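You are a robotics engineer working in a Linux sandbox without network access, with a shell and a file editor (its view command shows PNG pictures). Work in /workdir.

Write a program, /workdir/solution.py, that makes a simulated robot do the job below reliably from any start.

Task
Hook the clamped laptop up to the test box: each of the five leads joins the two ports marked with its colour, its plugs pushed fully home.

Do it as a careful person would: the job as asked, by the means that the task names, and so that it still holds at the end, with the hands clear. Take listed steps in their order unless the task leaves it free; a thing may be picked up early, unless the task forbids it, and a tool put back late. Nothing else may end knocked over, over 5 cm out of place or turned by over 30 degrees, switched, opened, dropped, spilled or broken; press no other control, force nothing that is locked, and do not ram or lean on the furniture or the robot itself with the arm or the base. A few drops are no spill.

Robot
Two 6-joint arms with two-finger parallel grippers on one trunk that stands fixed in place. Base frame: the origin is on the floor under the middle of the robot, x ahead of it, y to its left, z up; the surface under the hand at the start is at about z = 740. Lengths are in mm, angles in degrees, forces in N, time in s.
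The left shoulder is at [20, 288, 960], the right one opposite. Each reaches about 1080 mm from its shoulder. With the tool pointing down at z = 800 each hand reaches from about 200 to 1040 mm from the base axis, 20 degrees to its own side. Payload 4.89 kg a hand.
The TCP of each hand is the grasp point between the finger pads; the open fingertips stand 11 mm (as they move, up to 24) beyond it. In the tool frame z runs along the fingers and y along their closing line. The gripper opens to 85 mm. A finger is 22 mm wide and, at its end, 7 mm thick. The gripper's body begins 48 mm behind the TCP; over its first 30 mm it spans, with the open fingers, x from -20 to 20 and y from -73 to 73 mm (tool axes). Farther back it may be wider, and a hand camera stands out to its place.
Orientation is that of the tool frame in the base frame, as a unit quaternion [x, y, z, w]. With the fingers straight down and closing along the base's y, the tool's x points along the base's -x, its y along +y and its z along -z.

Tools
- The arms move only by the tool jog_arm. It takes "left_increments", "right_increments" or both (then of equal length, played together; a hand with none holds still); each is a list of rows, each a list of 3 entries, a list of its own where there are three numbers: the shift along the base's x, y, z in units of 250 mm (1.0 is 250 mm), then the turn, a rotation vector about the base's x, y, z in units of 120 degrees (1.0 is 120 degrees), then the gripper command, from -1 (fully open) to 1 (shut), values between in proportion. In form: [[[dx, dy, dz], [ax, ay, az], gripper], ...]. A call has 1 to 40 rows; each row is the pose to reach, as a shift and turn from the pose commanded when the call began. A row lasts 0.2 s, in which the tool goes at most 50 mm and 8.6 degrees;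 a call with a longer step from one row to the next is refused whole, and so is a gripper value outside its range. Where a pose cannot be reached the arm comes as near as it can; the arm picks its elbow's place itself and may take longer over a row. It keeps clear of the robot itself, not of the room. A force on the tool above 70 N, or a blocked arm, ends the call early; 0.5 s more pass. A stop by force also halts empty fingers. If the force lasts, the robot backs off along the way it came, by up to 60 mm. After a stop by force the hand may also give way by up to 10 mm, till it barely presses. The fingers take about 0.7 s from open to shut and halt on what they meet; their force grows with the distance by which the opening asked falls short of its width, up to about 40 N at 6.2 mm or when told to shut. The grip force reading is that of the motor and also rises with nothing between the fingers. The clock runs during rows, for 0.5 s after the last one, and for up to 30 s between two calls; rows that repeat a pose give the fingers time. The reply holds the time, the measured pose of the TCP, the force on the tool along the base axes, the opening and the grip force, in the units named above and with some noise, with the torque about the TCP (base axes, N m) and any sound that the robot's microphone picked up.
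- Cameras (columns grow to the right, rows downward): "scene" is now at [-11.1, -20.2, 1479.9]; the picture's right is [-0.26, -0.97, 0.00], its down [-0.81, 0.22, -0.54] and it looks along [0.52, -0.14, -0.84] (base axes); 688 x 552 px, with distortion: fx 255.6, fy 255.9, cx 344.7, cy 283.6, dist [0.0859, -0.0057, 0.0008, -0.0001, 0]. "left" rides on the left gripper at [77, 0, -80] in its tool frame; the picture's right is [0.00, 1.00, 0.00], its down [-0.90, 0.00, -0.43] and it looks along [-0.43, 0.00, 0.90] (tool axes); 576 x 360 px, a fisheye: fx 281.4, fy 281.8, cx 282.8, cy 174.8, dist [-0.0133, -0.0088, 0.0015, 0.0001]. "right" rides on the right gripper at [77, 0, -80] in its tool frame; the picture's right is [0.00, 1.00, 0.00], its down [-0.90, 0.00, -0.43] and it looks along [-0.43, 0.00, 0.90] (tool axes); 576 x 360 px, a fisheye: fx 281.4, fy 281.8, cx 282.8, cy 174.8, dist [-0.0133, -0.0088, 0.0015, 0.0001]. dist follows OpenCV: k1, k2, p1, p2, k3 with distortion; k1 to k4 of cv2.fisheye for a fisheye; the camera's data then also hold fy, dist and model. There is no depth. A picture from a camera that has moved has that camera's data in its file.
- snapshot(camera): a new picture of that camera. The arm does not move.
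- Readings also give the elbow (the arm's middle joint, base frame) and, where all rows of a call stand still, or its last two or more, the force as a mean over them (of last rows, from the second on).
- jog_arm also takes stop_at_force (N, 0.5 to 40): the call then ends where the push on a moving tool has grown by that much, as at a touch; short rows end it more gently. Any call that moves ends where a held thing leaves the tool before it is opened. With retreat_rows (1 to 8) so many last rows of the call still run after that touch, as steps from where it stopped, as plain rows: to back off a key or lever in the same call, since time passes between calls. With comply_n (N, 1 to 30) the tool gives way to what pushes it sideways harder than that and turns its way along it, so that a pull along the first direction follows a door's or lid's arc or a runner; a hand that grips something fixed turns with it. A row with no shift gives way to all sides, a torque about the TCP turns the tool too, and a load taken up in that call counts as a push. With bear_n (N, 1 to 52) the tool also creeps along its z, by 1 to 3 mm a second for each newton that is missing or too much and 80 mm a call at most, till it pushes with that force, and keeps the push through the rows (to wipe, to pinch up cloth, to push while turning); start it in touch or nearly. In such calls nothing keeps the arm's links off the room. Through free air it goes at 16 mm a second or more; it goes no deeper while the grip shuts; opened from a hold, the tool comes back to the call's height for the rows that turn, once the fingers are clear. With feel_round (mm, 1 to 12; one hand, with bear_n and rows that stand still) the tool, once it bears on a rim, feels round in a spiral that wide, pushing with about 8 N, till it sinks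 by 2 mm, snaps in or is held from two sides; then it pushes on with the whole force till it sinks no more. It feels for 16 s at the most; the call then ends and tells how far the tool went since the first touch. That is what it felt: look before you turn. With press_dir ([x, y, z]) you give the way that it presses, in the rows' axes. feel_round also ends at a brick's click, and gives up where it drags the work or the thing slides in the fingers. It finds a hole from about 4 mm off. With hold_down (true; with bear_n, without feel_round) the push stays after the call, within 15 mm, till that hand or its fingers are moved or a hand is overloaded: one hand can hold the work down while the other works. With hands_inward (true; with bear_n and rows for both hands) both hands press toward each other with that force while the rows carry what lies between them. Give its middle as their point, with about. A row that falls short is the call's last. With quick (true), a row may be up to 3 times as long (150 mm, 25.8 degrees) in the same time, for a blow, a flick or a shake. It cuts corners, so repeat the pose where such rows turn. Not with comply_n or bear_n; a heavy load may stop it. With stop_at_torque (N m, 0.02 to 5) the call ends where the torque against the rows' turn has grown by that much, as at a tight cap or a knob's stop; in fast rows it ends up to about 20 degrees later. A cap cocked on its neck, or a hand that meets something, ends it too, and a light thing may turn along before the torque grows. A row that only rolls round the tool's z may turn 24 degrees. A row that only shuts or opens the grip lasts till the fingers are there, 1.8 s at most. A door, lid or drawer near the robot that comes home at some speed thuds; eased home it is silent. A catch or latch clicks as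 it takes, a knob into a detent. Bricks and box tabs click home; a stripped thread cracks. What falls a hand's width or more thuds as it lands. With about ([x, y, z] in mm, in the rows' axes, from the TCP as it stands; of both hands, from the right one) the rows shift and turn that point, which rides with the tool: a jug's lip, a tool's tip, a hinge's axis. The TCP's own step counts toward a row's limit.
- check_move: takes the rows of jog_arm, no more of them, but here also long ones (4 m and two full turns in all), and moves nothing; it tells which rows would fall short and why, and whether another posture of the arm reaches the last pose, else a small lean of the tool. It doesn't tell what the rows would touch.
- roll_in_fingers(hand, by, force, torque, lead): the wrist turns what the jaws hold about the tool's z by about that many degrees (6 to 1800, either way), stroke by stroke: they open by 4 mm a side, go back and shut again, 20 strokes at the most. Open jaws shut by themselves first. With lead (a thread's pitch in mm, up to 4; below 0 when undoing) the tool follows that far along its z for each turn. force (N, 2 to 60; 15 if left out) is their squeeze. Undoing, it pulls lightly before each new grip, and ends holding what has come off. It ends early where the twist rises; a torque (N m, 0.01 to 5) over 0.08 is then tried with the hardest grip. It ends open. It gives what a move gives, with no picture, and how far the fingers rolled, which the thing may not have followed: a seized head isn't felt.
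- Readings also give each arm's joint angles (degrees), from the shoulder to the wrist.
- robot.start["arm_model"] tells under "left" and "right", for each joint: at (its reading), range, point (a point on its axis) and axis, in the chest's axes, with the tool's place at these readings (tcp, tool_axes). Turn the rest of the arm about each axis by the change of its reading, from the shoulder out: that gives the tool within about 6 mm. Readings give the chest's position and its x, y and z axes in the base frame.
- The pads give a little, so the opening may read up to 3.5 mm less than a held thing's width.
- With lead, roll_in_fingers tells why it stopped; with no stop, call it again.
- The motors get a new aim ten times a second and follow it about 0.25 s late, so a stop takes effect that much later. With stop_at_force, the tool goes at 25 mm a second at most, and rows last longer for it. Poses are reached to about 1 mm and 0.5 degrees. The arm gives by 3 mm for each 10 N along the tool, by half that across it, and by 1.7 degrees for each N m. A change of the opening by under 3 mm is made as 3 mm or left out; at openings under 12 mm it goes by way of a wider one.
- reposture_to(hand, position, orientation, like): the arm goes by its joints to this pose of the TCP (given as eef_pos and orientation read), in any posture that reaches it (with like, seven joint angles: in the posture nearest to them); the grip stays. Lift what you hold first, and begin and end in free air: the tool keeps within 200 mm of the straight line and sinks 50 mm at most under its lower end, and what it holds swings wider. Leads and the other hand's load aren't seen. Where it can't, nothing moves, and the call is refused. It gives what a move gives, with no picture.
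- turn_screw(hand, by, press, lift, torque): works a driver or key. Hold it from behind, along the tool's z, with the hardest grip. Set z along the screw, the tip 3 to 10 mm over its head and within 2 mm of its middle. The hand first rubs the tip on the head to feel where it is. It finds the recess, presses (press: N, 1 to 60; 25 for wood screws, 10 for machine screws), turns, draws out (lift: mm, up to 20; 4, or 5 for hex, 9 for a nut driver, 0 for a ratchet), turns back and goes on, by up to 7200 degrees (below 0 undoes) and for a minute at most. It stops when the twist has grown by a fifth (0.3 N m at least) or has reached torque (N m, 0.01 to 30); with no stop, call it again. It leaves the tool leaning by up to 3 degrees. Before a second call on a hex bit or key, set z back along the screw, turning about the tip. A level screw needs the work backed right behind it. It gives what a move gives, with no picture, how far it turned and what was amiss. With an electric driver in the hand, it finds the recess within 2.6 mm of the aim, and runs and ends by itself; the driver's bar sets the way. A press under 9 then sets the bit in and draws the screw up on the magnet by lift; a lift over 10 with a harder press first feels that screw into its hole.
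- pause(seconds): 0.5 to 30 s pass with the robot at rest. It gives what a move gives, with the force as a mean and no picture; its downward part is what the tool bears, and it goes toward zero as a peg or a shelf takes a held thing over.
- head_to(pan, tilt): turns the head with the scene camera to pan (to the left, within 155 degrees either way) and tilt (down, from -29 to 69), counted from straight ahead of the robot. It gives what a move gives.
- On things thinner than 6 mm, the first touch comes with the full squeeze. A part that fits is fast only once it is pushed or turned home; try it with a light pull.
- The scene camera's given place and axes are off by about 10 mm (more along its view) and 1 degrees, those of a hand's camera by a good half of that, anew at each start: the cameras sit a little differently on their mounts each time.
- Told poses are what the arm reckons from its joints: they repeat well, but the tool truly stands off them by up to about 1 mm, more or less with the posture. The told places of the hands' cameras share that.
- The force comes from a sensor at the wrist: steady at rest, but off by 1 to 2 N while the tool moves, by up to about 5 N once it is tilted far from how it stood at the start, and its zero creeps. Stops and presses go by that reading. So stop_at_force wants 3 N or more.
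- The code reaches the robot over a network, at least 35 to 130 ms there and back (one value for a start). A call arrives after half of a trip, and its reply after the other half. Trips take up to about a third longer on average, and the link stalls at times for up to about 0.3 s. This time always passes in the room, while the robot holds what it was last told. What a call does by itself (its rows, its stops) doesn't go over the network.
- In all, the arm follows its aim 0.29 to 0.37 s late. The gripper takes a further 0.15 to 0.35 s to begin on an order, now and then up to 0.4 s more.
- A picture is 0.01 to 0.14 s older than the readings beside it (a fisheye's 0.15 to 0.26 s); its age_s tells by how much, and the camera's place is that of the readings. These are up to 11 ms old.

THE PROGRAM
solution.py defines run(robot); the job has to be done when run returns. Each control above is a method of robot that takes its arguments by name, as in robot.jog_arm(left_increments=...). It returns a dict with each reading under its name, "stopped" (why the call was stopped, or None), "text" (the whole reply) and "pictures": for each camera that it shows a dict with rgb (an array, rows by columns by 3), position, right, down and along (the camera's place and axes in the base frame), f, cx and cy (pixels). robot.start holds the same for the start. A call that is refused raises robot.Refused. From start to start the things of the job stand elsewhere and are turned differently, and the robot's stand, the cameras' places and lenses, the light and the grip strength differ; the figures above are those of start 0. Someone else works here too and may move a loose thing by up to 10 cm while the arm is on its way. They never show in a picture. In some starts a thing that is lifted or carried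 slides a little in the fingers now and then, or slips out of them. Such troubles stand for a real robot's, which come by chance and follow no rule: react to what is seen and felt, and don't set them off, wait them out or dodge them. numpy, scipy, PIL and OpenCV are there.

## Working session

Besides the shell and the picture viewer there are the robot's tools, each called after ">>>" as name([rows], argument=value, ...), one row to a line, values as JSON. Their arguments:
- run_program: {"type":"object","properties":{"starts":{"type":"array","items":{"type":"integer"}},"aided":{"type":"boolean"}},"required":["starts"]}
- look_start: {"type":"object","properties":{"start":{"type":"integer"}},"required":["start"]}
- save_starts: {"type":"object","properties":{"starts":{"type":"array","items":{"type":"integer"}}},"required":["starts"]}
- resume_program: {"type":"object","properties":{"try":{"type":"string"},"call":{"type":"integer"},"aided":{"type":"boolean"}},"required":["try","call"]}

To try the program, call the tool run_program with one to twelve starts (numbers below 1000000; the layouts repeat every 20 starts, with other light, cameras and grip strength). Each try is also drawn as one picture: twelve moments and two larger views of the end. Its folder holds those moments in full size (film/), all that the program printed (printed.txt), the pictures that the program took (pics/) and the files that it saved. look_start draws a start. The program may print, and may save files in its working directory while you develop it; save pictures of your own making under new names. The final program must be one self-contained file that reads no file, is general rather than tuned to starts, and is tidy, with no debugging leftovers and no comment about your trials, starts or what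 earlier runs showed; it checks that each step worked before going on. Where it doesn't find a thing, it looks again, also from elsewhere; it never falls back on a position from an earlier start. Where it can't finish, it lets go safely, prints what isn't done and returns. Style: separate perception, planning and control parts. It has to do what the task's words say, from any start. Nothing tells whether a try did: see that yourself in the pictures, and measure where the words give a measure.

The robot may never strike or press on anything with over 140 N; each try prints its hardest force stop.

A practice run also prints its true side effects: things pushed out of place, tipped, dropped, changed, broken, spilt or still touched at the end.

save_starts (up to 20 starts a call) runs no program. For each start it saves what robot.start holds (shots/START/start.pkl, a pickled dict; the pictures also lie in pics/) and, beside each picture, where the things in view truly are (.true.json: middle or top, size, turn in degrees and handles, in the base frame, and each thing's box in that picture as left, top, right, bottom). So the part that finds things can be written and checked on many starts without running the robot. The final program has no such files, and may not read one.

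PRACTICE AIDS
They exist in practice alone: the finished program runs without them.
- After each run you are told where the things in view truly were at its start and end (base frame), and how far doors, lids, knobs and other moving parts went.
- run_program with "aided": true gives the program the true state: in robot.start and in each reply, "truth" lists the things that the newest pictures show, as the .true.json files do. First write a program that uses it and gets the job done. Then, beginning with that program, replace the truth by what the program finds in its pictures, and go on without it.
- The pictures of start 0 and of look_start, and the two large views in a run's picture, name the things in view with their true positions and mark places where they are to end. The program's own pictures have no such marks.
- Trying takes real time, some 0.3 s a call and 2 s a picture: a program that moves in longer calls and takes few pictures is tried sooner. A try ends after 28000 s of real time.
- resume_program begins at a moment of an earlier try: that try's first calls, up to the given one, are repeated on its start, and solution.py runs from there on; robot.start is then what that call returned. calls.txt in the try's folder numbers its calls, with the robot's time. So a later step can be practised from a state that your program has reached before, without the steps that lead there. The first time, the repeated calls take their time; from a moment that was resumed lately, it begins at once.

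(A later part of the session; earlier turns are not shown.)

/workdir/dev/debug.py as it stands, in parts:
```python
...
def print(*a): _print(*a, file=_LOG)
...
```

```bash
cd /workdir; cat dev/debug.py dev/hooks.py build.sh tmp/sv.py; cat dev/lib.py; python tmp/sv.py runs/012_start1 2 1.5 47 48
```

```text
# ======== development logging ========
import pickle as _pk, os as _os, time as _time, traceback as _tb
np.set_printoptions(precision=1, suppress=True, linewidth=200)
_LOG = open('log.txt', 'w', buffering=1); _print = print
def print(*a): _print(*a, file=_LOG)
_N = [0]; _CALL = [0]; _TAG = ['']; _JOB = [None]; _TRUTH = [None]
def _f(x):
    if isinstance(x, Pose):
        return f"{x.p}{Rotation.from_matrix(x.R).as_euler('ZYX', degrees=True)}"
    if isinstance(x, Fit): return f"Fit({_f(x.pose)} {x.support:.2f})"
    if isinstance(x, (Lead, Device)): return x.name
    if isinstance(x, Hand): return x.side
    if isinstance(x, View): return f"v{getattr(x, 'n', '?')}"
    if isinstance(x, (list, tuple)): return '[' + ', '.join(_f(a) for a in x) + ']'
    if isinstance(x, float): return f"{x:.2f}"
    if isinstance(x, np.ndarray): return str(x).replace('\n', '') if x.size < 13 else f'<{len(x)}>'
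    if hasattr(x, '__dataclass_fields__'): return type(x).__name__ + '(' + ' '.join(_f(getattr(x, k)) for k in x.__dataclass_fields__) + ')'
    if isinstance(x, (Site, Survey, Job, dict)): return '.'
    return str(x)
class _Spy:
    def __init__(s, r): s._r = r; s.start = r.start; s.Refused = r.Refused
    def __getattr__(s, k):
        fn = getattr(s._r, k)
        def call(**kw):
            _CALL[0] += 1
            r = fn(**kw)
            if 'truth' in r: _TRUTH[0] = r['truth']
            known = ('time_s', 'left', 'right', 'chest', 'head', 'every row')
            if k == 'jog_arm':
                extra = [l[:110] for l in r['text'].split('\n') if l and not l.startswith(known) and 'changed by as much' not in l]
                if extra: print(f'      #{_CALL[0]}', extra)
            if k == 'check_move' and 'short' in r['text']: print('      check:', r['text'][:130])
            return r
        return call
def _wrap(owner, name, show=True, args=True):
    fn = owner[name] if isinstance(owner, dict) else getattr(owner, name)
    def w(*a, **k):
        old = _TAG[0]
        if not isinstance(owner, dict):
            _TAG[0] = name
            if args: print(f'#{_CALL[0]} {name}', ' '.join(_f(x) for x in a[1:]))
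        try: r = fn(*a, **k)
        finally: _TAG[0] = old
        if show and r is not None: print(f'   {name}', ' '.join(_f(x) for x in a[:2] if isinstance(x, (View, Lead))), '->', _f(r))
        return r
    if isinstance(owner, dict): owner[name] = w
    else: setattr(owner, name, w)
_look = Hand.look
def _look2(s):
    v = _look(s); v.n = _N[0]; _N[0] += 1
    p = dict(v.picture); p['rgb'] = cv2.imencode('.png', p['rgb'])[1].tobytes()
    j = _JOB[0]
    st = None if j.site is None else (j.site.edge, [(d.name, l.name) for d, l in j.site.seated])
    sv = {h.side: (h.survey.mount, {d.name: (f.p, f.R) for d, f in h.survey.frames.items()}, {d.name: m for d, m in h.survey.mismatch.items()}) for h in j.hands if h.survey}
    _pk.dump(dict(tag=_TAG[0], side=s.side, pic=p, mount=s.survey.mount, tool=(v.tool.p, v.tool.R), opening=v.opening, site=st, surveys=sv, call=_CALL[0], truth=_TRUTH[0]), open(f'v{v.n:03d}.pkl', 'wb'))
    return v
Hand.look = _look2
_move = Hand.move
def _move2(s, *g, **k):
    r = _move(s, *g, **k)
    if _TAG[0] in _VERBOSE: print(f'      #{_CALL[0]} to {g[-1].p} at {s.pose.p} F {s.force} M {s._read("moment").round(2).tolist()} op {s.opening} {s._read("gripper_force")}', '' if r else 'STOP')
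    return r
Hand.move = _move2
_rank = rank_moves
def rank_moves(*a, **k):
    r = _rank(*a, **k)
    print('      ranks', _f(a[0]), a[2].name, ' '.join(f'({m.pose.p[0]:.0f},{m.pose.p[1]:.0f},{m.pose.heading:.0f}) {f.support:.2f}={m.cost:.0f}' for m, f in zip(r, a[3])))
    return r
def _restore(job, path):
    d = _pk.load(open(path, 'rb')); D = {x.name: x for x in DEVICES}; L = {x.name: x for x in LEADS}
    for h in job.hands:
        m, fr, mm = d['surveys'][h.side]
        h.survey = Survey({D[k]: Pose(*v) for k, v in fr.items()}); h.survey.mount = m; h.survey.mismatch = {D[k]: v for k, v in mm.items()}
        if h.side == d['side']: job.active = h
    job.site = Site(job.hands[0].survey, d['site'][0]); job.site.seated = {(D[a], L[b]) for a, b in d['site'][1]}
    job.middle = job.site.frame.p
def run(robot):
    job = _JOB[0] = Job(_Spy(robot))
    t = _time.process_time()
    try:
        if _RESUME: _restore(job, _RESUME)
        job.work()
    except Exception: print(_tb.format_exc()); _print('CRASH')
    _print('left:', _f(job.unfinished()), 'turns', len(job.tried.entries), 'tugs', sum(job.tugs.values()))
    print('sim time', job.active.reading['time_s'], 'cpu', round(_time.process_time() - t), 'calls', _CALL[0], 'views', _N[0])
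    try:
        job.look_down(job.active, job.site.frame.apply([-85, 0, 0]), 385.0); job.finish()
    except Exception: print(_tb.format_exc())
_VERBOSE = ('pinch', 'push', 'set_down', 'bring')
for _n in ('seated_gap', 'fit_lying', 'guess_free_end'): _wrap(globals(), _n)
for _n in ('survey_ports', 'choose', 'hand_for', 'examine', 'pick_grasp', 'pinch', 'take', 'tug', 'set_down', 'lay_aside', 'bring', 'push', 'press_home', 'plug_in', 'let_go', 'inspect'):
    _wrap(Job, _n, args=_n not in ('push', 'hand_for', 'examine', 'pick_grasp', 'pinch', 'take', 'tug'))
_fh = find_held
def find_held(view, lead, expected):
    a = fit_plug([view], lead, expected, HELD_SPREAD, reach=4.0); r = _fh(view, lead, expected)
    print('   held', _f(view), 'steady', expected.offset_to(a.pose), round(a.support, 2), *(['SLID', expected.offset_to(r.pose), round(r.support, 2)] if r.support != a.support else []))
    return r
_prep = Job.prepare
def _prep2(s):
    _prep(s)
    for h in s.hands: print(h.side, 'mount', h.survey.mount.round(2).tolist(), [_f(f) for f in h.survey.frames.values()], 'err', round(h.survey.error, 2), [''.join(l.name[0] if l is not BLACK else 'k' for l in h.survey.order(d)) for d in DEVICES], 'edge', s.site.edge)
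Job.prepare = _prep2
#!/bin/bash
# build.sh [final | path of a saved view to resume from]
cd /workdir
cat dev/p[0-9]*.py > solution.py
if [ "$1" != final ]; then
  cat dev/debug.py dev/hooks.py >> solution.py
  if [ -n "$1" ]; then python - "$1" >> solution.py <<'P'
import sys,pickle,base64
d=pickle.load(open(sys.argv[1],'rb')); print('# resume at call',d['call'],file=sys.stderr)
d={k:d[k] for k in ('surveys','side','site')}
print("import base64 as _b\nopen('resume.pkl','wb').write(_b.b64decode(%r))\n_RESUME='resume.pkl'"%base64.b64encode(pickle.dumps(d)))
P
  else echo "_RESUME = None" >> solution.py; fi
fi
python -m py_compile solution.py && wc -l solution.py
# sv.py run cols scale [crop] idx...   idx may be run:idx
import sys; sys.path.insert(0,'/workdir/dev')
from lib import *
run,cols,sc=sys.argv[1],int(sys.argv[2]),float(sys.argv[3]); a=sys.argv[4:]
crop=a and a[0]=='crop'
if crop: a=a[1:]
ims=[]
for x in a:
    r,i=(x.split(':') if ':' in x else (run,x)); i=int(i)
    v=load(r,i if i>=0 else nviews(r)+i); im=bgr(v)[::-1,::-1]
    if crop: im=im[40:220,190:400]
    ims.append(label(cv2.resize(im,None,fx=sc,fy=sc,interpolation=cv2.INTER_CUBIC),f'{r}:{v.n} {v.tag} {v.side}'))
montage(ims,cols)
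import glob, os, pickle, sys
_d=os.path.dirname(os.path.abspath(__file__))
exec(compile(''.join(open(f).read() for f in sorted(glob.glob(_d+'/p[0-9]*.py'))),'all','exec'))
np.set_printoptions(precision=2,suppress=True,linewidth=180)
def tool_of(r,side): return Pose(r[side+'_eef_pos'],Rotation.from_quat(r[side+'_orientation']).as_matrix())
DN={x.name:x for x in DEVICES}; LN={x.name:x for x in LEADS}
def rundir(r):
    return r if os.path.isdir(str(r)) else sorted(glob.glob(f'/workdir/runs/{int(r):03d}_*'))[0]
def load(run,n):
    d=pickle.load(open(f'{rundir(run)}/v{n:03d}.pkl','rb')); p=dict(d['pic'])
    p['rgb']=cv2.imdecode(np.frombuffer(p['rgb'],'u1'),1)
    v=View(p,d['mount'],Pose(*d['tool']),d['opening']); v.n=n; v.d=d; v.tag=d['tag']; v.side=d['side']
    sv={}
    for side,(m,fr,mm) in d['surveys'].items():
        s=sv[side]=Survey({DN[k]:Pose(*x) for k,x in fr.items()}); s.mount=m; s.mismatch={DN[k]:x for k,x in mm.items()}
    v.survey=sv[d['side']]
    if d['site']:
        v.site=Site(sv['left'],d['site'][0]); v.site.seated={(DN[a],LN[b]) for a,b in d['site'][1]}
    return v
def nviews(run): return len(glob.glob(rundir(run)+'/v[0-9]*.pkl'))
def fp(x): return f"{x.p}{Rotation.from_matrix(x.R).as_euler('ZYX', degrees=True)}"
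def montage(ims,cols,path='/workdir/tmp/a.png'):
    ims=list(ims)
    while len(ims)%cols: ims.append(ims[0]*0)
    cv2.imwrite(path,np.vstack([np.hstack(ims[i:i+cols]) for i in range(0,len(ims),cols)]))
def bgr(v,gain=130): return np.clip(v.rgb[...,::-1]*gain,0,255).astype('u1')
def label(im,t):
    im=np.ascontiguousarray(im); cv2.putText(im,t,(5,16),0,.5,(0,255,255),1); return im
def draw(view,lead,pose,sc=4,half=50,gain=130):
    pts,n=plug_outline(view,lead,pose); px=view.project(pose.apply(pts)); off,sure=find_edges(view,lead,px,n,2.5)
    c=np.clip(view.project(body_middle(lead,pose)).round().astype(int),0,view.size-1)
    im=np.pad(bgr(view,gain),((half,half),(half,half),(0,0)))[c[1]:c[1]+2*half,c[0]:c[0]+2*half]
    im=cv2.resize(im,None,fx=sc,fy=sc,interpolation=cv2.INTER_CUBIC)
    for p,o,s,nn in zip(px,off,sure,n):
        q=((p-c+half+.5)*sc).astype(int); cv2.circle(im,tuple(q),1,(255,255,255),-1)
        if s>.3: q=((p+o*nn-c+half+.5)*sc).astype(int); cv2.circle(im,tuple(q),1,(255,0,255),-1)
    return np.ascontiguousarray(im[::-1,::-1])
```

View /workdir/tmp/a.png

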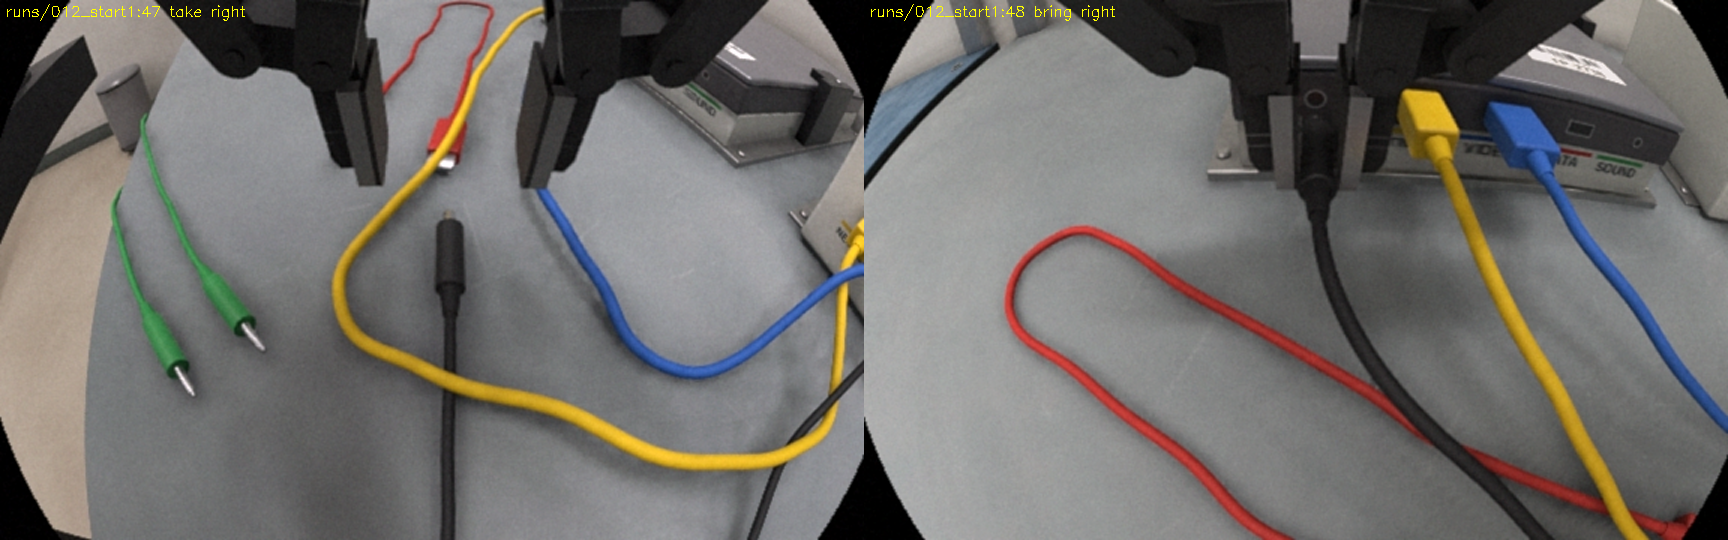

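View /workdir/runs/012_start1/film.png

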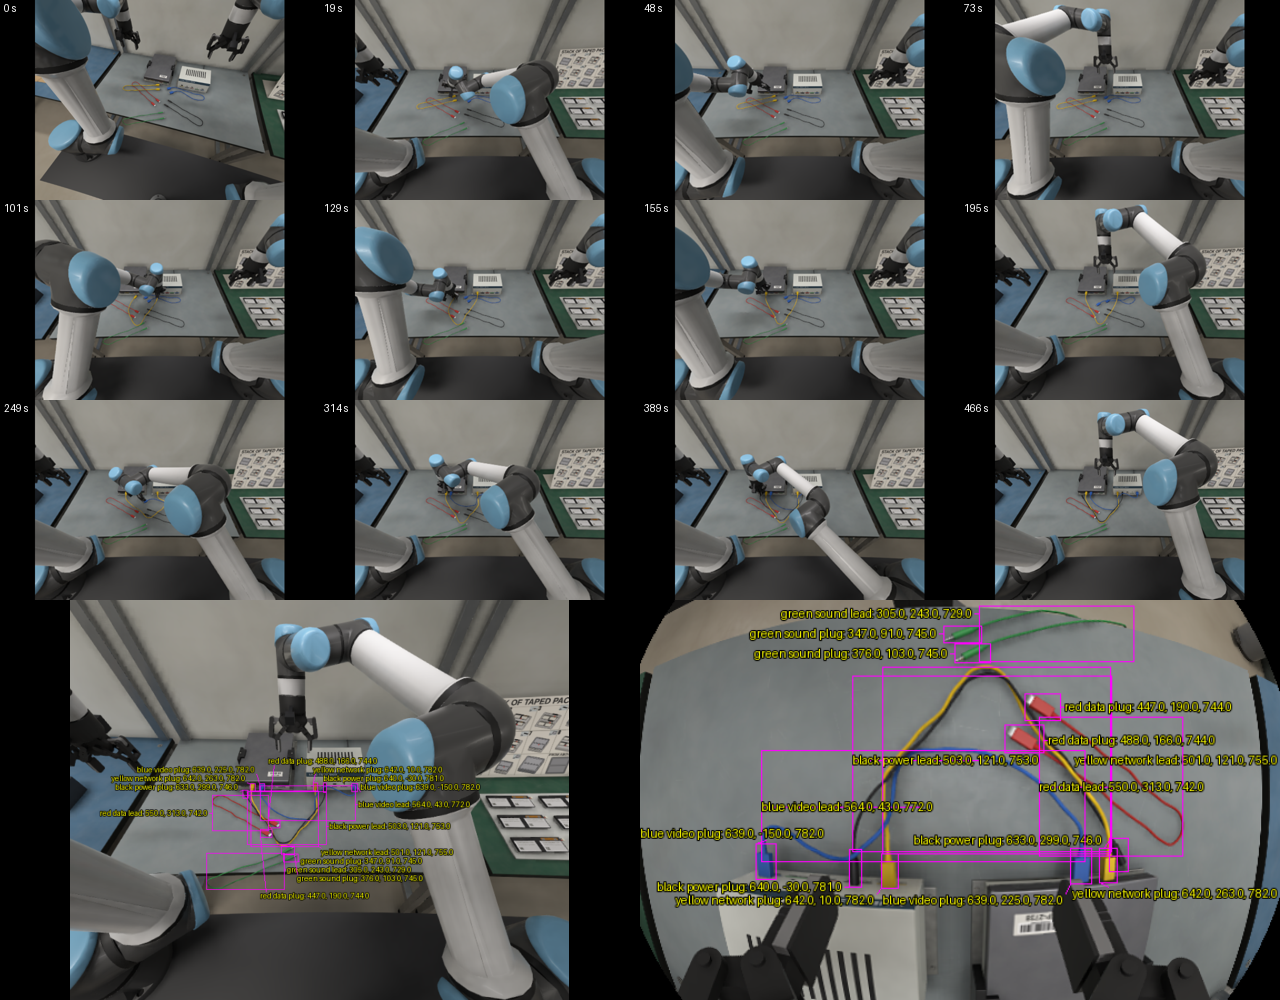

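```bash
cd /workdir; for i in 0 2 3 4 5 6 7 8 9 10 11; do echo "== $i"; grep -nE "Trying again|SLID|lay_aside|press_home|push  -> (blocked|stuck)|guess_free|bring  -> None|Not done|sim time|check:" runs/012_start$i/log.txt | cut -c1-170; done
```

```text
== 0
214:   held v48 steady [ 0.2 -0.2  0.1 -0.   0.8 -0.2] 0.65 SLID [ 3.9 -0.2  1.  -0.  -4.1 -0.2] 0.81
265:      check: right hand would fall short: row 4, 5 (row 4: the arm would meet the robot's body; short by 52.0 mm and 0.0 degrees; another postu
266:      check: left hand would fall short: row 3, 4, 5 (row 3: the arm would meet the other arm; short by 37.0 mm and 6.0 degrees; another postur
267:      check: right hand would fall short: row 4 (row 4: the arm would meet the robot's body; short by 52.0 mm and 0.0 degrees; no clear posture
268:      check: left hand would fall short: row 3, 4 (row 3: the arm would meet the other arm; short by 37.0 mm and 6.0 degrees; no clear posture 
271:      check: right hand would fall short: row 3, 4 (row 3: the arm would meet the robot's body; short by 55.0 mm and 0.0 degrees; another postu
272:      check: right hand would fall short: row 3 (row 3: the arm would meet the robot's body; short by 4.0 mm and 0.0 degrees; another posture o
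273:      check: right hand would fall short: row 3, 4 (row 3: the arm would meet the robot's body; short by 85.0 mm and 0.0 degrees; another postu
274:      check: right hand would fall short: row 3, 4 (row 3: the arm would meet the robot's body; short by 49.0 mm and 0.0 degrees; another postu
275:      check: right hand would fall short: row 3 (row 3: the arm would meet the robot's body; short by 41.0 mm and 0.0 degrees; another posture 
276:      check: right hand would fall short: row 3, 4, 5 (row 3: the arm would meet the robot's body; short by 108.0 mm and 0.0 degrees; another p
320:      check: left hand would fall short: row 4 (row 4: the arm would meet the other arm; short by 36.0 mm and 0.0 degrees; no clear posture rea
331:   held v65 steady [ 0.4  0.5  0.4  0.1 -1.1 -0.2] 0.8 SLID [ 1.2  0.4  0.6  0.1 -4.4 -0.1] 0.97
398:sim time 637.7 cpu 37 calls 411 views 77
== 2
244:Trying again: the black plug is not where it was seen
362:sim time 604.3 cpu 34 calls 368 views 74
== 3
167:   held v42 steady [-0.2 -0.6 -0.2  0.1 -0.2 -0.7] 0.35 SLID [ -4.5  -0.4   1.8  -0.9 -19.5   2. ] 0.64
173:   push  -> blocked
177:   push  -> blocked
181:   push  -> blocked
185:   push  -> blocked
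197:   push  -> stuck
199:#225 press_home left red [605.3 186.7 781.6][0.1 0.  0. ] 4.65
203:   push  -> blocked
205:   press_home  -> [blocked, 2.06]
240:#264 lay_aside left red [-23.5  -0.   27.8][180.  -13.4 180. ]
404:#417 press_home left red [605.3 186.7 781.6][0.1 0.  0. ] 1.95
414:   push  -> stuck
416:   press_home  -> [stuck, 0.51]
419:sim time 706.8 cpu 36 calls 430 views 81
== 4
46:      check: left hand would fall short: row 2, 3 (row 2: joint 3 at its end (1 is at the shoulder); short by 39.0 mm and 2.0 degrees; no clear
154:   held v40 steady [ 0.2  0.1  0.1 -0.2  0.7 -0.3] 0.3 SLID [-3.4  0.2  3.7 -0.2  0.4 -0.3] 0.54
155:#187 lay_aside left yellow [-23.1  -0.   25.9][180.  -12.8 180. ]
344:   push  -> stuck
346:#360 press_home right black [605.1 150.5 781.9][0. 0. 0.] 4.03
349:   push  -> blocked
351:   press_home  -> [blocked, 4.72]
418:#431 press_home left blue [604.5  74.7 782.4][-0.1  0.   0. ] 2.48
428:   push  -> stuck
430:   press_home  -> [stuck, 0.08]
435:#448 press_home left black [604.6 150.7 782.4][-0.1  0.   0. ] 1.68
444:   press_home  -> [home, 0.62]
448:#465 press_home right blue [ 604.8 -300.5  782. ][0. 0. 0.] 2.19
458:   push  -> stuck
460:   press_home  -> [stuck, 0.48]
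464:sim time 823.3 cpu 42 calls 479 views 89
== 5
335:sim time 552.1 cpu 32 calls 343 views 70
== 6
248:      check: right hand would fall short: row 3 (row 3: the arm would meet the robot's body; short by 41.0 mm and 0.0 degrees; another posture 
323:Trying again: the black plug is not where it was seen
330:   guess_free_end v70 black -> [ 334.5 -150.   745.6][-78.   0.   0.]
374:   held v83 steady [-0.  -0.1 -0.   0.  -0.3  0.3] 0.42 SLID [ 0.2 -0.3  3.9 -0.  -7.9  0. ] 1.0
399:sim time 692.1 cpu 46 calls 432 views 87
== 7
144:Trying again: the fingers missed the green lead
178:   held v43 steady [-0.   0.7 -0.   0.  -0.2  1. ] 0.48 SLID [-1.2  0.9 -5.2  0.  -4.9  0. ] 0.67
185:   push  -> blocked
190:   push  -> blocked
201:   push  -> stuck
202:Trying again: the green plug is not in the box
221:#246 lay_aside right green [-23.3   0.   26.9][180.  -12.8 180. ]
378:      check: left hand would fall short: row 4, 5, 6, 7 (row 4: joint 6 at its end (1 is at the shoulder); short by 7.0 mm and 37.0 degrees; an
381:      check: right hand would fall short: row 5, 6, 7, 8, 9, 10 (row 5: joint 6 at its end (1 is at the shoulder); short by 9.0 mm and 127.0 de
440:      check: left hand would fall short: row 1 (row 1: joint 3 at its end (1 is at the shoulder); short by 13.0 mm and 0.0 degrees; no clear po
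441:      check: left hand would fall short: row 1 (row 1: joint 3 at its end (1 is at the shoulder); short by 69.0 mm and 6.0 degrees; no clear po
458:      check: left hand would fall short: row 1 (row 1: joint 3 at its end (1 is at the shoulder); short by 11.0 mm and 0.0 degrees; no clear po
459:      check: left hand would fall short: row 1 (row 1: joint 3 at its end (1 is at the shoulder); short by 68.0 mm and 6.0 degrees; no clear po
478:      check: right hand would fall short: row 4, 5 (row 4: joint 6 at its end (1 is at the shoulder); short by 3.0 mm and 3.0 degrees; another 
479:      check: right hand would fall short: row 5, 6 (row 5: joint 6 at its end (1 is at the shoulder); short by 3.0 mm and 4.0 degrees; another 
480:      check: right hand would fall short: row 5, 6 (row 5: joint 6 at its end (1 is at the shoulder); short by 3.0 mm and 4.0 degrees; no clear
482:      check: right hand would fall short: row 5, 6, 7, 8, 9, 10, 11, 12 (row 5: joint 6 at its end (1 is at the shoulder); short by 4.0 mm and 
483:      check: right hand would fall short: row 5, 6, 7, 10, 11, 12 (row 5: joint 6 at its end (1 is at the shoulder); short by 3.0 mm and 93.0 d
484:      check: right hand would fall short: row 5, 6, 7, 8, 9, 10, 11 (row 5: joint 6 at its end (1 is at the shoulder); short by 3.0 mm and 96.0
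485:      check: right hand would fall short: row 5, 6, 7, 8, 9, 10, 11, 12 (row 5: joint 6 at its end (1 is at the shoulder); short by 3.0 mm and 
516:   push  -> blocked
521:   push  -> blocked
526:   push  -> blocked
548:#595 press_home right red [ 655.1 -219.6  781.8][0.4 0.  0. ] 1.48
557:   push  -> stuck
559:   press_home  -> [stuck, 0.63]
562:sim time 994.1 cpu 54 calls 608 views 107
== 8
150:   held v39 steady [-0.4  0.8 -0.4  0.   0.6 -0. ] 0.74 SLID [ 0.4  0.7 -1.7  0.2  1.9 -0.1] 0.91
237:   held v54 steady [-0.   0.5 -0.   0.   0.1 -0.3] 0.62 SLID [ 1.5  0.5  1.3  0.1 -7.2 -0.3] 0.85
288:      check: left hand would fall short: row 3, 4 (row 3: the arm would meet the robot's body; short by 69.0 mm and 0.0 degrees; another postur
326:sim time 537.6 cpu 28 calls 335 views 68
== 9
309:   held v66 steady [ 0.3 -0.2  0.2 -0.   0.3 -0.2] 0.78 SLID [ 0.9 -0.2  1.3 -0.  -3.1 -0.2] 0.95
336:sim time 561.0 cpu 30 calls 346 views 70
== 10
296:Trying again: the fingers did not close on the green plug
411:sim time 721.9 cpu 41 calls 426 views 83
== 11
352:   guess_free_end v69 black -> [355.4  18.3 745.5][116.9   0.    0. ]
369:Trying again: the black plug is not where it was seen
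376:   guess_free_end v76 black -> [ 422.7 -118.9  745.5][-51.1   0.    0. ]
379:      check: left hand would fall short: row 1, 2, 3 (row 1: joint 3 at its end (1 is at the shoulder); short by 74.0 mm and 27.0 degrees; no c
380:      check: left hand would fall short: row 1, 2 (row 1: joint 3 at its end (1 is at the shoulder); short by 185.0 mm and 35.0 degrees; no cle
381:Trying again: the black plug is not where it was seen
388:   guess_free_end v81 black -> [ 418.5 -117.3  745.5][-54.1   0.    0. ]
405:Trying again: the black plug is not where it was seen
446:sim time 754.9 cpu 51 calls 476 views 95
```

```bash
cd /workdir; cat > tmp/pushes.py <<'E'
import re,sys,glob
rows=[]
for f in sorted(sum((glob.glob(a+'/log.txt') for a in sys.argv[1:]),[])):
    cur=None
    for l in open(f):
        m=re.match(r'#\d+ plug_in (\w+) (\w+) (\w+)',l)
        if m: name=(f.split('/')[1],)+m.groups(); cur=[]; continue
        if cur is None: continue
        m=re.match(r'\s+#\d+ to \[\s*([-\d.]+).*? at \[\s*([-\d.]+).*? F \[\s*([-\d.]+)',l)
        if m: cur.append(tuple(map(float,m.groups())))
        m=re.match(r'\s+push  -> (\w+)',l)
        if m:
            x0=cur[0][0]-5.5
            rows.append((name[2],name,m.group(1),' '.join(f'{b-x0:.1f}:{-c:.0f}' for a,b,c in cur[:-1]))); cur=[]
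        if 'plug_in  ->' in l: cur=None
for r in sorted(rows): print(r[1][0][4:].replace('start',''),r[1][1][0],r[1][2],r[1][3][0],r[2],r[3])
E
python tmp/pushes.py 'runs/012_*'
```

```text
0 r black b home 5.0:2 6.3:5 7.8:10 9.5:17 12.5:14 14.0:17
0 r black l home 4.8:1 6.7:5 8.0:9 9.3:16 10.7:20 14.4:18 14.5:23
1 r black b home 5.1:3 6.9:7 8.4:11 11.1:12 13.2:16 13.5:22
1 r black l stuck 5.0:0 6.7:5 7.0:12 7.6:16 8.1:21 8.8:22 9.5:25 11.1:27 11.1:27 12.6:29 18.3:22
10 r black b home 5.1:3 6.7:6 8.6:11 10.8:12 13.7:13 14.0:18
10 r black l home 5.5:2 7.0:5 8.7:8 11.8:10 13.3:13 13.6:18
11 r black b home 5.2:0 7.7:3 9.5:8 12.1:9 14.5:9 14.6:15
11 r black l home 4.5:2 6.6:6 8.0:10 9.3:14 13.3:12 13.4:17
2 r black b home 4.5:3 6.2:7 7.7:11 8.7:16 13.1:13 13.2:18
2 r black l home 4.8:2 6.4:6 7.6:11 8.8:15 11.9:16 13.5:20 13.6:25
3 r black b home 4.4:3 6.1:8 7.8:12 8.9:18 10.2:21 14.1:18 14.3:23
3 r black l home 5.0:3 6.6:7 7.9:12 8.6:16 11.6:20 13.6:20 13.8:25
4 r black b home 4.9:2 6.7:7 8.4:12 9.5:16 13.2:14 13.9:19
4 r black l blocked 0.0:13
4 r black l stuck 4.8:3 6.3:6 7.7:10 8.5:15 8.9:23 9.9:29 11.5:32 13.6:35 14.1:42 14.5:50 14.7:57
5 r black b home 4.6:3 6.1:8 7.6:12 8.7:17 13.0:17 13.5:18
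5 r black l home 5.4:2 6.6:7 8.2:10 9.1:16 12.5:16 13.6:18
6 l black b home 5.3:1 7.0:5 8.7:9 9.9:14 14.2:11 14.3:16
6 r black l home 4.5:3 5.8:7 7.5:11 9.2:15 13.0:13 14.2:15
7 r black b home 4.8:2 6.9:6 8.6:9 10.6:11 13.2:13 13.4:19
7 r black l home 5.3:2 6.8:5 8.3:9 9.4:13 12.7:13 14.1:17
8 r black b home 5.2:2 6.9:5 8.5:9 11.0:11 13.8:12 13.9:18
8 r black l home 5.4:1 7.5:6 8.1:11 9.2:17 9.8:22 10.6:28 15.5:24 15.8:27
9 r black b home 5.2:2 6.3:6 8.3:10 9.2:15 10.5:21 14.3:18 14.5:24
9 r black l home 4.6:3 6.2:8 7.5:12 8.7:18 12.0:18 13.4:17
0 r blue b home 4.0:4 5.3:9 6.0:18 6.2:24 12.5:17 12.7:20
0 r blue l home 4.6:3 6.4:7 7.3:14 8.5:18 13.0:18 13.7:18
1 r blue b home 5.0:2 6.9:7 8.3:11 11.4:11 13.4:12 13.5:19
1 r blue l home 4.9:2 6.2:6 7.8:10 9.0:14 13.0:12 13.0:18
10 r blue b home 4.6:3 6.8:8 7.8:12 11.9:11 12.8:15
10 r blue l home 3.9:4 5.5:10 6.0:15 7.7:19 12.2:17 12.2:20
11 l blue b home 4.3:3 5.4:10 7.4:14 8.4:18 8.7:25 13.0:22 13.2:28
11 r blue l home 4.2:5 5.3:10 6.7:14 8.1:19 12.4:18 12.5:19
2 r blue b home 4.3:4 5.8:9 7.1:13 8.6:17 12.4:17 12.5:22
2 r blue l home 4.3:3 5.8:9 7.6:12 8.6:17 12.9:14 12.9:20
3 r blue b home 4.6:4 5.9:7 7.2:12 10.6:15 12.7:16 12.9:21
3 r blue l home 4.7:2 6.1:7 7.8:10 11.2:9 12.5:13 12.6:18
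4 l blue b home 5.2:3 6.8:8 7.3:13 9.1:17 13.7:15 13.8:18
4 r blue l home 4.6:3 6.1:8 7.4:11 11.4:13 12.8:11
5 r blue b home 4.4:3 5.9:8 7.3:13 8.6:18 12.9:18 12.9:21
5 r blue l home 4.7:3 6.0:7 7.5:10 11.3:10 12.5:12
6 l blue l home 4.4:3 5.8:7 6.6:13 8.7:18 12.8:15 12.7:19
6 r blue b home 3.8:4 4.9:9 6.7:13 10.9:14 11.9:15
7 r blue b home 3.8:6 4.9:12 6.1:16 11.1:14 11.4:16
7 r blue l home 4.5:3 6.0:8 6.7:14 8.7:18 13.1:16 13.2:18
8 r blue b home 4.6:4 6.2:8 6.8:14 9.0:18 13.3:16 13.3:19
8 r blue l home 4.0:4 5.4:9 7.2:13 8.6:16 12.5:16 12.5:19
9 r blue b home 4.6:4 6.1:8 7.5:12 8.9:18 13.0:18 13.0:22
9 r blue l home 4.7:2 6.4:6 7.8:11 11.7:9 12.4:13
0 l green b home 5.2:1 8.4:2 11.0:4 12.1:6 14.7:10 14.9:17 15.5:22 15.8:28 20.9:23 21.8:27
0 l green l home 5.4:2 7.5:4 10.2:6 12.1:9 13.2:14 14.2:21 17.8:18 18.8:21
10 l green b home 5.4:1 7.7:4 9.0:7 11.8:7 13.4:13 14.6:17 18.3:15 18.4:19
10 l green l home 4.6:3 7.4:4 10.6:4 12.1:8 13.5:14 16.0:14 17.8:19 18.0:25
11 l green b home 5.1:0 7.5:4 9.9:4 11.6:8 13.0:12 16.3:12 18.0:13
11 l green l home 4.6:4 7.0:6 10.0:6 11.2:11 12.3:16 13.3:22 17.5:19 17.6:25
2 l green b home 5.4:1 7.1:5 10.2:6 10.9:10 12.4:15 13.6:20 17.3:17 17.4:21
2 l green l home 4.8:1 6.7:5 9.9:6 11.1:9 12.4:15 13.2:20 14.8:23 19.8:18 20.1:24
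3 l green b home 5.0:1 7.8:2 10.3:3 12.5:7 14.8:10 17.6:10 18.2:13
3 l green l home 4.9:2 7.4:3 10.4:4 11.9:7 13.8:11 17.4:10 18.0:14
4 l green b home 5.6:1 7.6:5 8.9:8 11.6:8 13.0:13 14.1:18 17.0:18 18.9:21 19.2:26
4 l green l home 5.4:3 8.0:5 10.3:5 12.3:9 13.4:14 14.4:19 18.4:16 18.9:21
5 l green b home 5.7:0 7.4:3 8.8:8 11.8:7 12.8:12 14.0:18 14.9:24 20.3:17 20.5:20
5 l green l home 5.0:1 7.2:2 10.5:4 12.4:8 13.5:12 17.0:11 18.3:13
6 l green b home 4.8:1 7.3:3 8.9:6 11.6:7 12.8:12 13.9:16 17.6:15 18.2:19
6 l green l home 5.4:1 7.5:4 8.9:7 11.8:8 13.0:13 14.6:19 15.6:23 19.8:19 21.6:22 21.7:27
7 l green b blocked 3.7:7 3.9:14 4.0:22
7 l green b blocked 3.7:8 4.0:14 4.4:23
7 l green b stuck 3.5:6 3.8:13 4.3:21 4.7:25 5.4:32 7.0:35 12.7:29 26.8:12
7 l green l home 5.5:2 7.4:4 10.6:6 12.3:10 13.0:13 14.4:18 18.4:16 18.5:22
7 r green b home 4.6:4 7.8:5 10.6:4 11.8:9 13.3:14 17.6:12 17.8:18
8 l green l home 3.8:6 7.0:6 10.2:6 11.4:11 12.1:16 12.9:24 14.1:29 18.1:24 20.1:28 20.7:31
8 r green b home 4.9:2 7.6:4 10.7:5 12.2:10 13.4:14 17.1:13 17.9:17
9 l green b home 4.7:2 7.1:4 8.8:9 11.2:8 12.6:14 13.4:19 14.6:23 18.4:22 19.3:24
9 l green l home 5.2:-0 7.9:3 10.1:4 12.4:8 13.8:11 16.1:14 18.9:14 19.3:20
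0 l red b home 5.0:1 7.4:4 9.1:7 10.6:10 14.0:10 14.5:15
0 l red l home 5.1:4 6.6:8 8.4:12 12.1:11 12.9:16
10 l red b home 4.4:4 5.6:9 7.2:14 10.1:16 12.3:15 12.4:21
10 l red l home 4.5:4 5.6:8 7.3:12 11.3:12 12.5:13
11 l red b home 4.6:3 6.0:7 7.3:12 9.0:17 13.0:13 13.0:18
11 l red l home 4.7:3 6.4:8 7.8:12 11.6:13 12.8:13
2 l red b home 4.3:4 5.8:10 7.1:13 9.9:15 12.2:14 12.3:19
2 l red l home 4.3:4 5.6:10 6.9:14 10.8:14 11.7:15
3 l red l blocked 1.2:13 1.6:19
3 l red l blocked 2.7:9 2.9:18
3 l red l blocked 3.4:8 3.6:15
3 l red l blocked 3.5:5 3.9:14
3 l red l blocked 3.8:8 4.1:15
3 l red l stuck 3.5:7 4.8:12 5.1:21 5.2:29 7.9:29 10.0:31 10.8:37 11.3:46 11.6:52 11.9:59
3 r red b home 4.7:2 6.8:6 8.2:10 11.6:10 13.1:12
4 l red b home 4.8:3 6.5:7 7.8:12 11.0:13 13.1:14 13.2:18
4 l red l home 4.8:3 6.5:7 7.9:13 11.5:14 13.1:16 13.2:20
5 l red b home 5.2:2 7.3:5 8.7:9 12.2:8 13.0:12
5 l red l home 4.4:4 6.2:8 7.8:12 11.5:12 12.9:12
6 l red b home 4.5:2 6.4:5 8.2:9 10.9:10 13.1:12 13.2:18
6 l red l home 4.8:2 6.2:6 7.9:11 12.2:11 12.2:12
7 l red b home 4.7:3 6.1:8 7.8:12 11.8:13 12.9:13
7 l red l blocked 5.2:2 6.8:6 7.1:15
7 l red l blocked 5.2:2 6.8:7 7.1:16
7 l red l blocked 5.3:2 6.6:7 6.9:16
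7 l red l home 5.2:2 7.1:6 7.5:12 9.2:14 13.0:15 13.5:17
8 l red b home 4.5:4 5.9:8 6.6:14 8.9:16 12.8:18 12.8:20
8 l red l home 4.7:3 6.4:7 8.9:10 11.5:10 11.6:16
9 l red b home 5.0:2 6.4:7 8.1:10 11.1:10 13.3:14 13.3:17
9 l red l home 4.9:2 6.2:6 8.2:10 11.8:9 12.8:11
0 l yellow b home 5.2:2 7.3:6 10.1:6 11.0:10 13.9:13 16.7:14 16.7:18
0 l yellow l home 4.9:2 6.9:6 9.4:8 11.8:12 14.7:12 15.0:17
1 l yellow b home 5.2:1 7.2:4 9.9:5 11.4:10 14.0:11 16.6:13 16.7:20
1 l yellow l home 5.2:1 7.3:5 9.9:6 11.6:10 15.1:12 16.7:14 16.8:19
10 l yellow b home 5.3:1 7.1:4 9.9:5 11.0:10 14.2:12 14.7:17 16.8:19 16.8:26
10 l yellow l home 5.1:0 7.3:4 9.9:4 11.5:9 15.0:12 15.5:15 16.7:17
11 l yellow b home 4.9:1 7.3:4 9.7:4 11.0:9 14.5:12 16.6:13 16.6:18
11 l yellow l home 5.2:0 7.1:4 9.7:5 11.6:9 14.7:11 16.6:13 16.7:19
2 l yellow b home 5.6:0 7.2:4 10.3:4 11.7:9 14.3:11 17.0:12 17.0:19
2 l yellow l home 4.8:1 7.9:3 9.7:5 11.7:10 14.5:10 16.0:14 16.1:19
3 l yellow b home 5.0:0 7.2:4 10.1:5 11.2:10 14.2:11 14.4:18 16.8:19 16.9:25
3 l yellow l home 5.6:1 8.3:4 10.3:7 11.6:10 15.1:11 15.2:13
4 l yellow b home 5.5:2 7.5:5 10.0:6 12.0:11 14.9:13 16.8:15 16.9:19
4 l yellow l home 5.2:2 7.3:4 10.1:5 11.6:10 13.9:12 17.0:13 17.1:16
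5 l yellow b home 5.6:1 7.4:4 10.0:5 12.0:11 14.9:12 16.8:14 16.8:19
5 l yellow l home 5.2:0 7.3:4 10.2:7 11.5:11 14.5:13 15.3:16 16.6:23 16.6:29
6 l yellow b home 5.0:0 7.3:3 10.2:4 11.6:8 13.3:11 16.8:12 17.3:15
6 l yellow l home 5.4:1 7.3:4 10.5:6 12.2:11 14.5:11 16.9:12 16.9:20
7 l yellow b home 5.3:2 7.6:5 10.1:5 11.6:9 14.5:10 16.5:12 16.6:18
7 l yellow l home 5.6:1 7.7:4 10.1:6 12.1:8 13.4:13 16.6:16 17.7:19 18.3:25
8 l yellow b home 4.8:1 7.0:5 10.2:6 11.6:10 14.5:13 14.9:16 17.3:19 17.4:26
8 l yellow l home 5.4:2 7.0:4 9.2:5 11.6:10 14.5:10 16.3:14 16.4:19
9 l yellow b home 4.8:-0 7.3:3 10.1:4 11.2:9 14.6:12 16.9:13 17.0:18
9 l yellow l home 5.5:0 7.8:4 10.3:5 11.7:8 14.9:10 16.8:13 16.8:18
```

```bash
cd /workdir; python tmp/sv.py runs/012_start3 4 2.2 crop 42 runs/012_start4:40 runs/012_start7:43 runs/012_start6:83 runs/012_start1:48 runs/012_start0:48 runs/012_start8:39 runs/012_start8:54 runs/012_start0:65 runs/012_start9:66 runs/012_start1:43 runs/012_start1:19; sed -n 150,245p runs/012_start3/log.txt | cut -c1-190
```

```text
   plug_in  -> True
#178 choose 
      ranks v39 red (427,106,-55) 0.81=75 (389,76,-58) 0.77=83
      ranks v39 green (323,227,-96) 0.98=82 (366,223,-102) 0.92=89
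      ranks v39 black (284,85,93) 0.95=87 (333,87,90) 0.89=86
   choose  -> Move(red [427.1 105.6 744. ][-54.9  -0.1  -0.4] laptop 74.89 True)
   hand_for  -> left
   examine  -> [v40, Move(red [429.5 102.8 743.9][-54.7   0.1  -0.1] laptop 74.89 True)]
   pick_grasp  -> Grasp([416.3 121.3 764.6][ 125.3   13.  -180. ] 30.00 18.00 2.46 None)
   fit_lying red -> Fit([429.5 102.7 743.9][-54.8   1.   -0. ] 0.97)
      #190 to [416.6 121.1 762.6] at [416.4 121.3 765.4] F [ 0.  -0.8  0.4] M [0.12, 0.01, 0.03] op 30.0 0.0 STOP
      #191 to [416.4 121.3 765.4] at [416.2 121.7 766. ] F [-0.6 -0.1  2.3] M [0.08, 0.03, 0.02] op 16.0 42.8 
   pinch  -> True
   take  -> [[-18.2  -0.   26.3][180.  -12.8 180. ], -0.04]
#191 bring left red laptop [-18.2  -0.   26.3][180.  -12.8 180. ]
      #192 to [416.4 121.3 836.3] at [416.2 121.1 836.2] F [ 0.4 -0.6 -0.4] M [0.11, 0.05, 0.01] op 16.0 42.6 
      #193 to [558.7 186.6 803.3] at [558.8 186.3 802.9] F [-0.3 -0.7  0.8] M [-0.03, -0.05, -0.01] op 16.4 42.4 
   held v42 steady [-0.2 -0.6 -0.2  0.1 -0.2 -0.7] 0.35 SLID [ -4.5  -0.4   1.8  -0.9 -19.5   2. ] 0.64
   bring  -> [-14.3  -0.4  23.5][177.9   6.7 179.2]
#194 plug_in left red laptop [-14.3  -0.4  23.5][177.9   6.7 179.2]
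      #196 to [587.3 187.1 806.6] at [585.6 186.9 806.3] F [-7.9  1.6  0.7] M [-0.05, 0.22, 0.08] op 16.4 42.6 
      #197 to [590.3 187.1 806.6] at [585.9 186.9 806.5] F [-15.1   1.3   2.7] M [-0.03, 0.37, 0.08] op 16.4 42.6 
      #198 to [586.2 187.1 806.6] at [585.6 186.9 806.3] F [-4.9  0.6 -1. ] M [-0.02, 0.16, 0.07] op 16.4 43.1 
   push  -> blocked
      #200 to [587.5 187.2 805.4] at [585.4 187.1 805.7] F [-8.4  0.9  1.2] M [0.03, 0.18, 0.06] op 16.4 42.6 
      #201 to [590.5 187.2 805.4] at [585.6 187.1 805.9] F [-15.3   1.1   2.9] M [0.0, 0.34, 0.08] op 16.4 42.0 
      #202 to [585.9 187.1 805.4] at [585.3 187.1 805.6] F [-3.9  0.5 -0.1] M [-0.04, 0.15, 0.08] op 16.4 43.0 
   push  -> blocked
      #204 to [587.5 187.1 807.8] at [584.7 187.  807.6] F [-9.   0.6 -0.6] M [-0.03, 0.22, 0.06] op 16.4 43.0 
      #205 to [590.5 187.1 807.8] at [584.9 187.  807.8] F [-17.8   1.3   3.9] M [-0.01, 0.38, 0.04] op 16.4 43.2 
      #206 to [585.2 187.1 807.8] at [584.6 187.  807.5] F [-4.1  0.5 -0.5] M [-0.06, 0.13, 0.07] op 16.4 42.7 
   push  -> blocked
      #208 to [587.6 188.1 806.6] at [585.6 187.8 806. ] F [-5.   0.5 -1.7] M [-0.05, 0.2, 0.06] op 16.4 43.1 
      #209 to [590.6 188.1 806.6] at [586.  187.8 806.2] F [-13.8   0.7   0.6] M [-0.02, 0.37, 0.11] op 16.4 42.8 
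      #210 to [586.3 188.1 806.6] at [585.7 187.8 806. ] F [-3.9  0.4 -2.4] M [-0.03, 0.19, 0.08] op 16.4 42.5 
   push  -> blocked
      #212 to [587.3 186.4 806.8] at [585.3 186.7 806.7] F [-6.8  1.   0.5] M [0.03, 0.23, 0.02] op 16.4 42.4 
      #213 to [590.3 186.4 806.8] at [586.6 187.  807. ] F [-12.    3.7   2.4] M [0.04, 0.28, 0.1] op 16.4 42.6 
      #214 to [593.3 186.4 806.8] at [586.9 187.  807.2] F [-20.6   4.6   4.2] M [0.1, 0.49, 0.15] op 16.0 43.0 
      #215 to [596.3 186.4 806.8] at [587.  186.8 807.4] F [-29.    5.2   6. ] M [0.1, 0.67, 0.17] op 16.0 42.9 
      #216 to [599.3 186.5 806.8] at [589.7 186.6 807.3] F [-28.7   3.    6.4] M [0.05, 0.71, 0.19] op 16.0 42.8 
      #217 to [602.3 186.5 806.8] at [591.8 186.8 806.7] F [-31.    5.2   7. ] M [0.11, 0.67, 0.23] op 16.0 42.4 
      #218 to [605.3 186.5 806.8] at [592.6 186.8 806.7] F [-37.4   5.9   8.4] M [0.02, 0.77, 0.29] op 16.0 42.9 
      #219 to [608.3 186.5 806.8] at [593.1 186.8 806.6] F [-45.7   6.3  10.3] M [0.1, 0.9, 0.32] op 16.0 43.0 
      #220 to [611.3 186.5 806.8] at [593.4 186.8 806.6] F [-51.7   6.8  11.6] M [0.07, 1.04, 0.34] op 16.0 42.6 
      #221 to [614.3 186.5 806.8] at [593.7 186.8 806.6] F [-59.4   7.2  13.5] M [0.04, 1.17, 0.37] op 16.0 43.3 
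      #222 to [594.  186.4 806.8] at [592.4 187.  806. ] F [-6.6  3.1 -2.2] M [0.17, 0.22, 0.25] op 16.0 42.5 
   push  -> stuck
   seated_gap v43 red -> 4.65
#225 press_home left red [605.3 186.7 781.6][0.1 0.  0. ] 4.65
      #228 to [563.2 186.6 798.9] at [558.9 186.3 798.3] F [-13.4   1.4   1. ] M [0.03, 0.28, -0.07] op 6.6 42.3 
      #229 to [566.2 186.6 798.9] at [559.3 186.1 798.3] F [-19.4   1.6   3.8] M [0.08, 0.35, -0.09] op 6.6 41.8 
      #230 to [559.6 186.6 798.9] at [559.  186.1 798.2] F [-3.1  0.8  0.7] M [0.07, 0.1, -0.08] op 6.6 41.7 
   push  -> blocked
   seated_gap v44 red -> 2.06
   press_home  -> [blocked, 2.06]
   plug_in  -> True
#233 choose 
      ranks v45 red (390,76,-56) 0.71=62
      ranks v45 green (323,227,-97) 0.98=82 (366,222,-102) 0.92=89
      ranks v45 black (333,86,90) 0.94=86 (286,85,90) 0.92=87
   choose  -> Move(red [389.5  76.1 743.9][-55.8  -0.1  -0.2] box 62.11 True)
   hand_for  -> left
   examine  -> [v46, Move(red [390.1  75.5 743.9][-54.7  -0.   -0.2] box 62.11 True)]
   pick_grasp  -> Grasp([357.4 137.7 763.6][ 92.3   0.  180. ] 14.20 71.60 29.23 [72.8 61.1  0. ])
      #244 to [357.4 137.7 761.1] at [357.7 137.8 764.4] F [0.1 0.  0.3] M [-0.03, 0.03, 0.04] op 14.4 0.0 STOP
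      #245 to [357.7 137.8 764.4] at [357.7 137.7 764.4] F [0.4 0.1 0.1] M [-0.01, 0.06, 0.04] op 3.1 43.0 
   pinch  -> True
#245 set_down left [430.2 198.8 763.6][  92.5    0.  -180. ] 20.00
      #246 to [430.2 198.8 783.6] at [429.5 198.7 783.8] F [-0.1 -0.3 -0.6] M [-0.02, 0.01, 0.01] op 3.1 42.9 
      #247 to [430.2 198.8 765.1] at [429.9 199.1 765.5] F [-0.1 -0.5  0.4] M [-0.02, 0.03, 0.03] op 3.1 42.7 
      #248 to [430.2 198.8 765.1] at [429.9 199.2 765.5] F [ 0. -0.  0.] M [0.0, 0.02, 0.03] op 13.3 0.2 
      #249 to [430.2 198.8 815.1] at [429.9 199.2 814.4] F [ 0.4  0.3 -0.7] M [-0.03, 0.05, 0.01] op 13.3 0.0 
#249 choose 
      ranks v47 red (410,101,-85) 0.81=53
      ranks v47 green (323,227,-97) 0.98=82 (365,222,-103) 0.97=81
      ranks v47 black (333,86,90) 0.93=86 (285,85,92) 0.92=87
   choose  -> Move(red [410.5 100.5 743.9][-85.4  -0.2  -0.5] box 52.65 True)
   hand_for  -> left
   examine  -> [v48, Move(red [411.   98.6 744. ][-84.9   0.3   0.1] box 52.65 True)]
   pick_grasp  -> Grasp([408.4 127.4 765.3][  95.1   13.  -180. ] 20.60 24.00 10.73 None)
   fit_lying red -> Fit([411.   98.5 744.1][-84.9   0.6  -0. ] 0.83)
      #260 to [408.5 127.2 763.1] at [408.8 127.5 765.9] F [ 0.3 -0.6  0.4] M [0.1, 0.07, 0.01] op 20.3 0.1 STOP
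      #261 to [408.8 127.5 765.9] at [408.7 127.5 766. ] F [ 0.2 -0.5  0.9] M [0.14, 0.07, 0.02] op 16.0 42.8 
   pinch  -> True
   take  -> [[-23.5  -0.   27.8][180.  -13.4 180. ], -0.04]
#261 bring left red box [-23.5  -0.   27.8][180.  -13.4 180. ]
      #262 to [408.8 127.5 836.3] at [408.1 127.5 835.9] F [ 0.5 -0.8 -0.8] M [0.11, 0.09, -0.01] op 16.0 42.8 
      #263 to [552.6 -70.6 803.3] at [552.1 -71.  803.6] F [-0.1  0.7 -0.2] M [0.05, 0.03, 0.0] op 16.0 42.5 
   held v50 steady [-0.2 -0.  -0.1  0.1 -0.2 -0.2] 0.46
#264 lay_aside left red [-23.5  -0.   27.8][180.  -13.4 180. ]
#264 set_down left [507.2 -48.2 765.5][ 180.    13.4 -180. ] 37.93
      #265 to [507.2 -48.2 803.4] at [506.9 -48.9 803.7] F [-0.2  0.1  0.3] M [0.02, 0.0, -0.01] op 16.0 42.8 
      #266 to [507.2 -48.2 767. ] at [507.1 -48.2 766.4] F [0.  0.2 0.2] M [0.0, 0.01, -0.02] op 16.0 42.8 
      #267 to [507.2 -48.2 767. ] at [507.1 -48.2 766.6] F [-0.1  0.2  0.3] M [0.03, -0.04, -0.01] op 25.7 0.0 
      #268 to [501.4 -48.2 816.3] at [501.4 -48.  816.2] F [-0.3  0.7 -0.4] M [-0.05, -0.03, -0.04] op 25.7 0.1 
```

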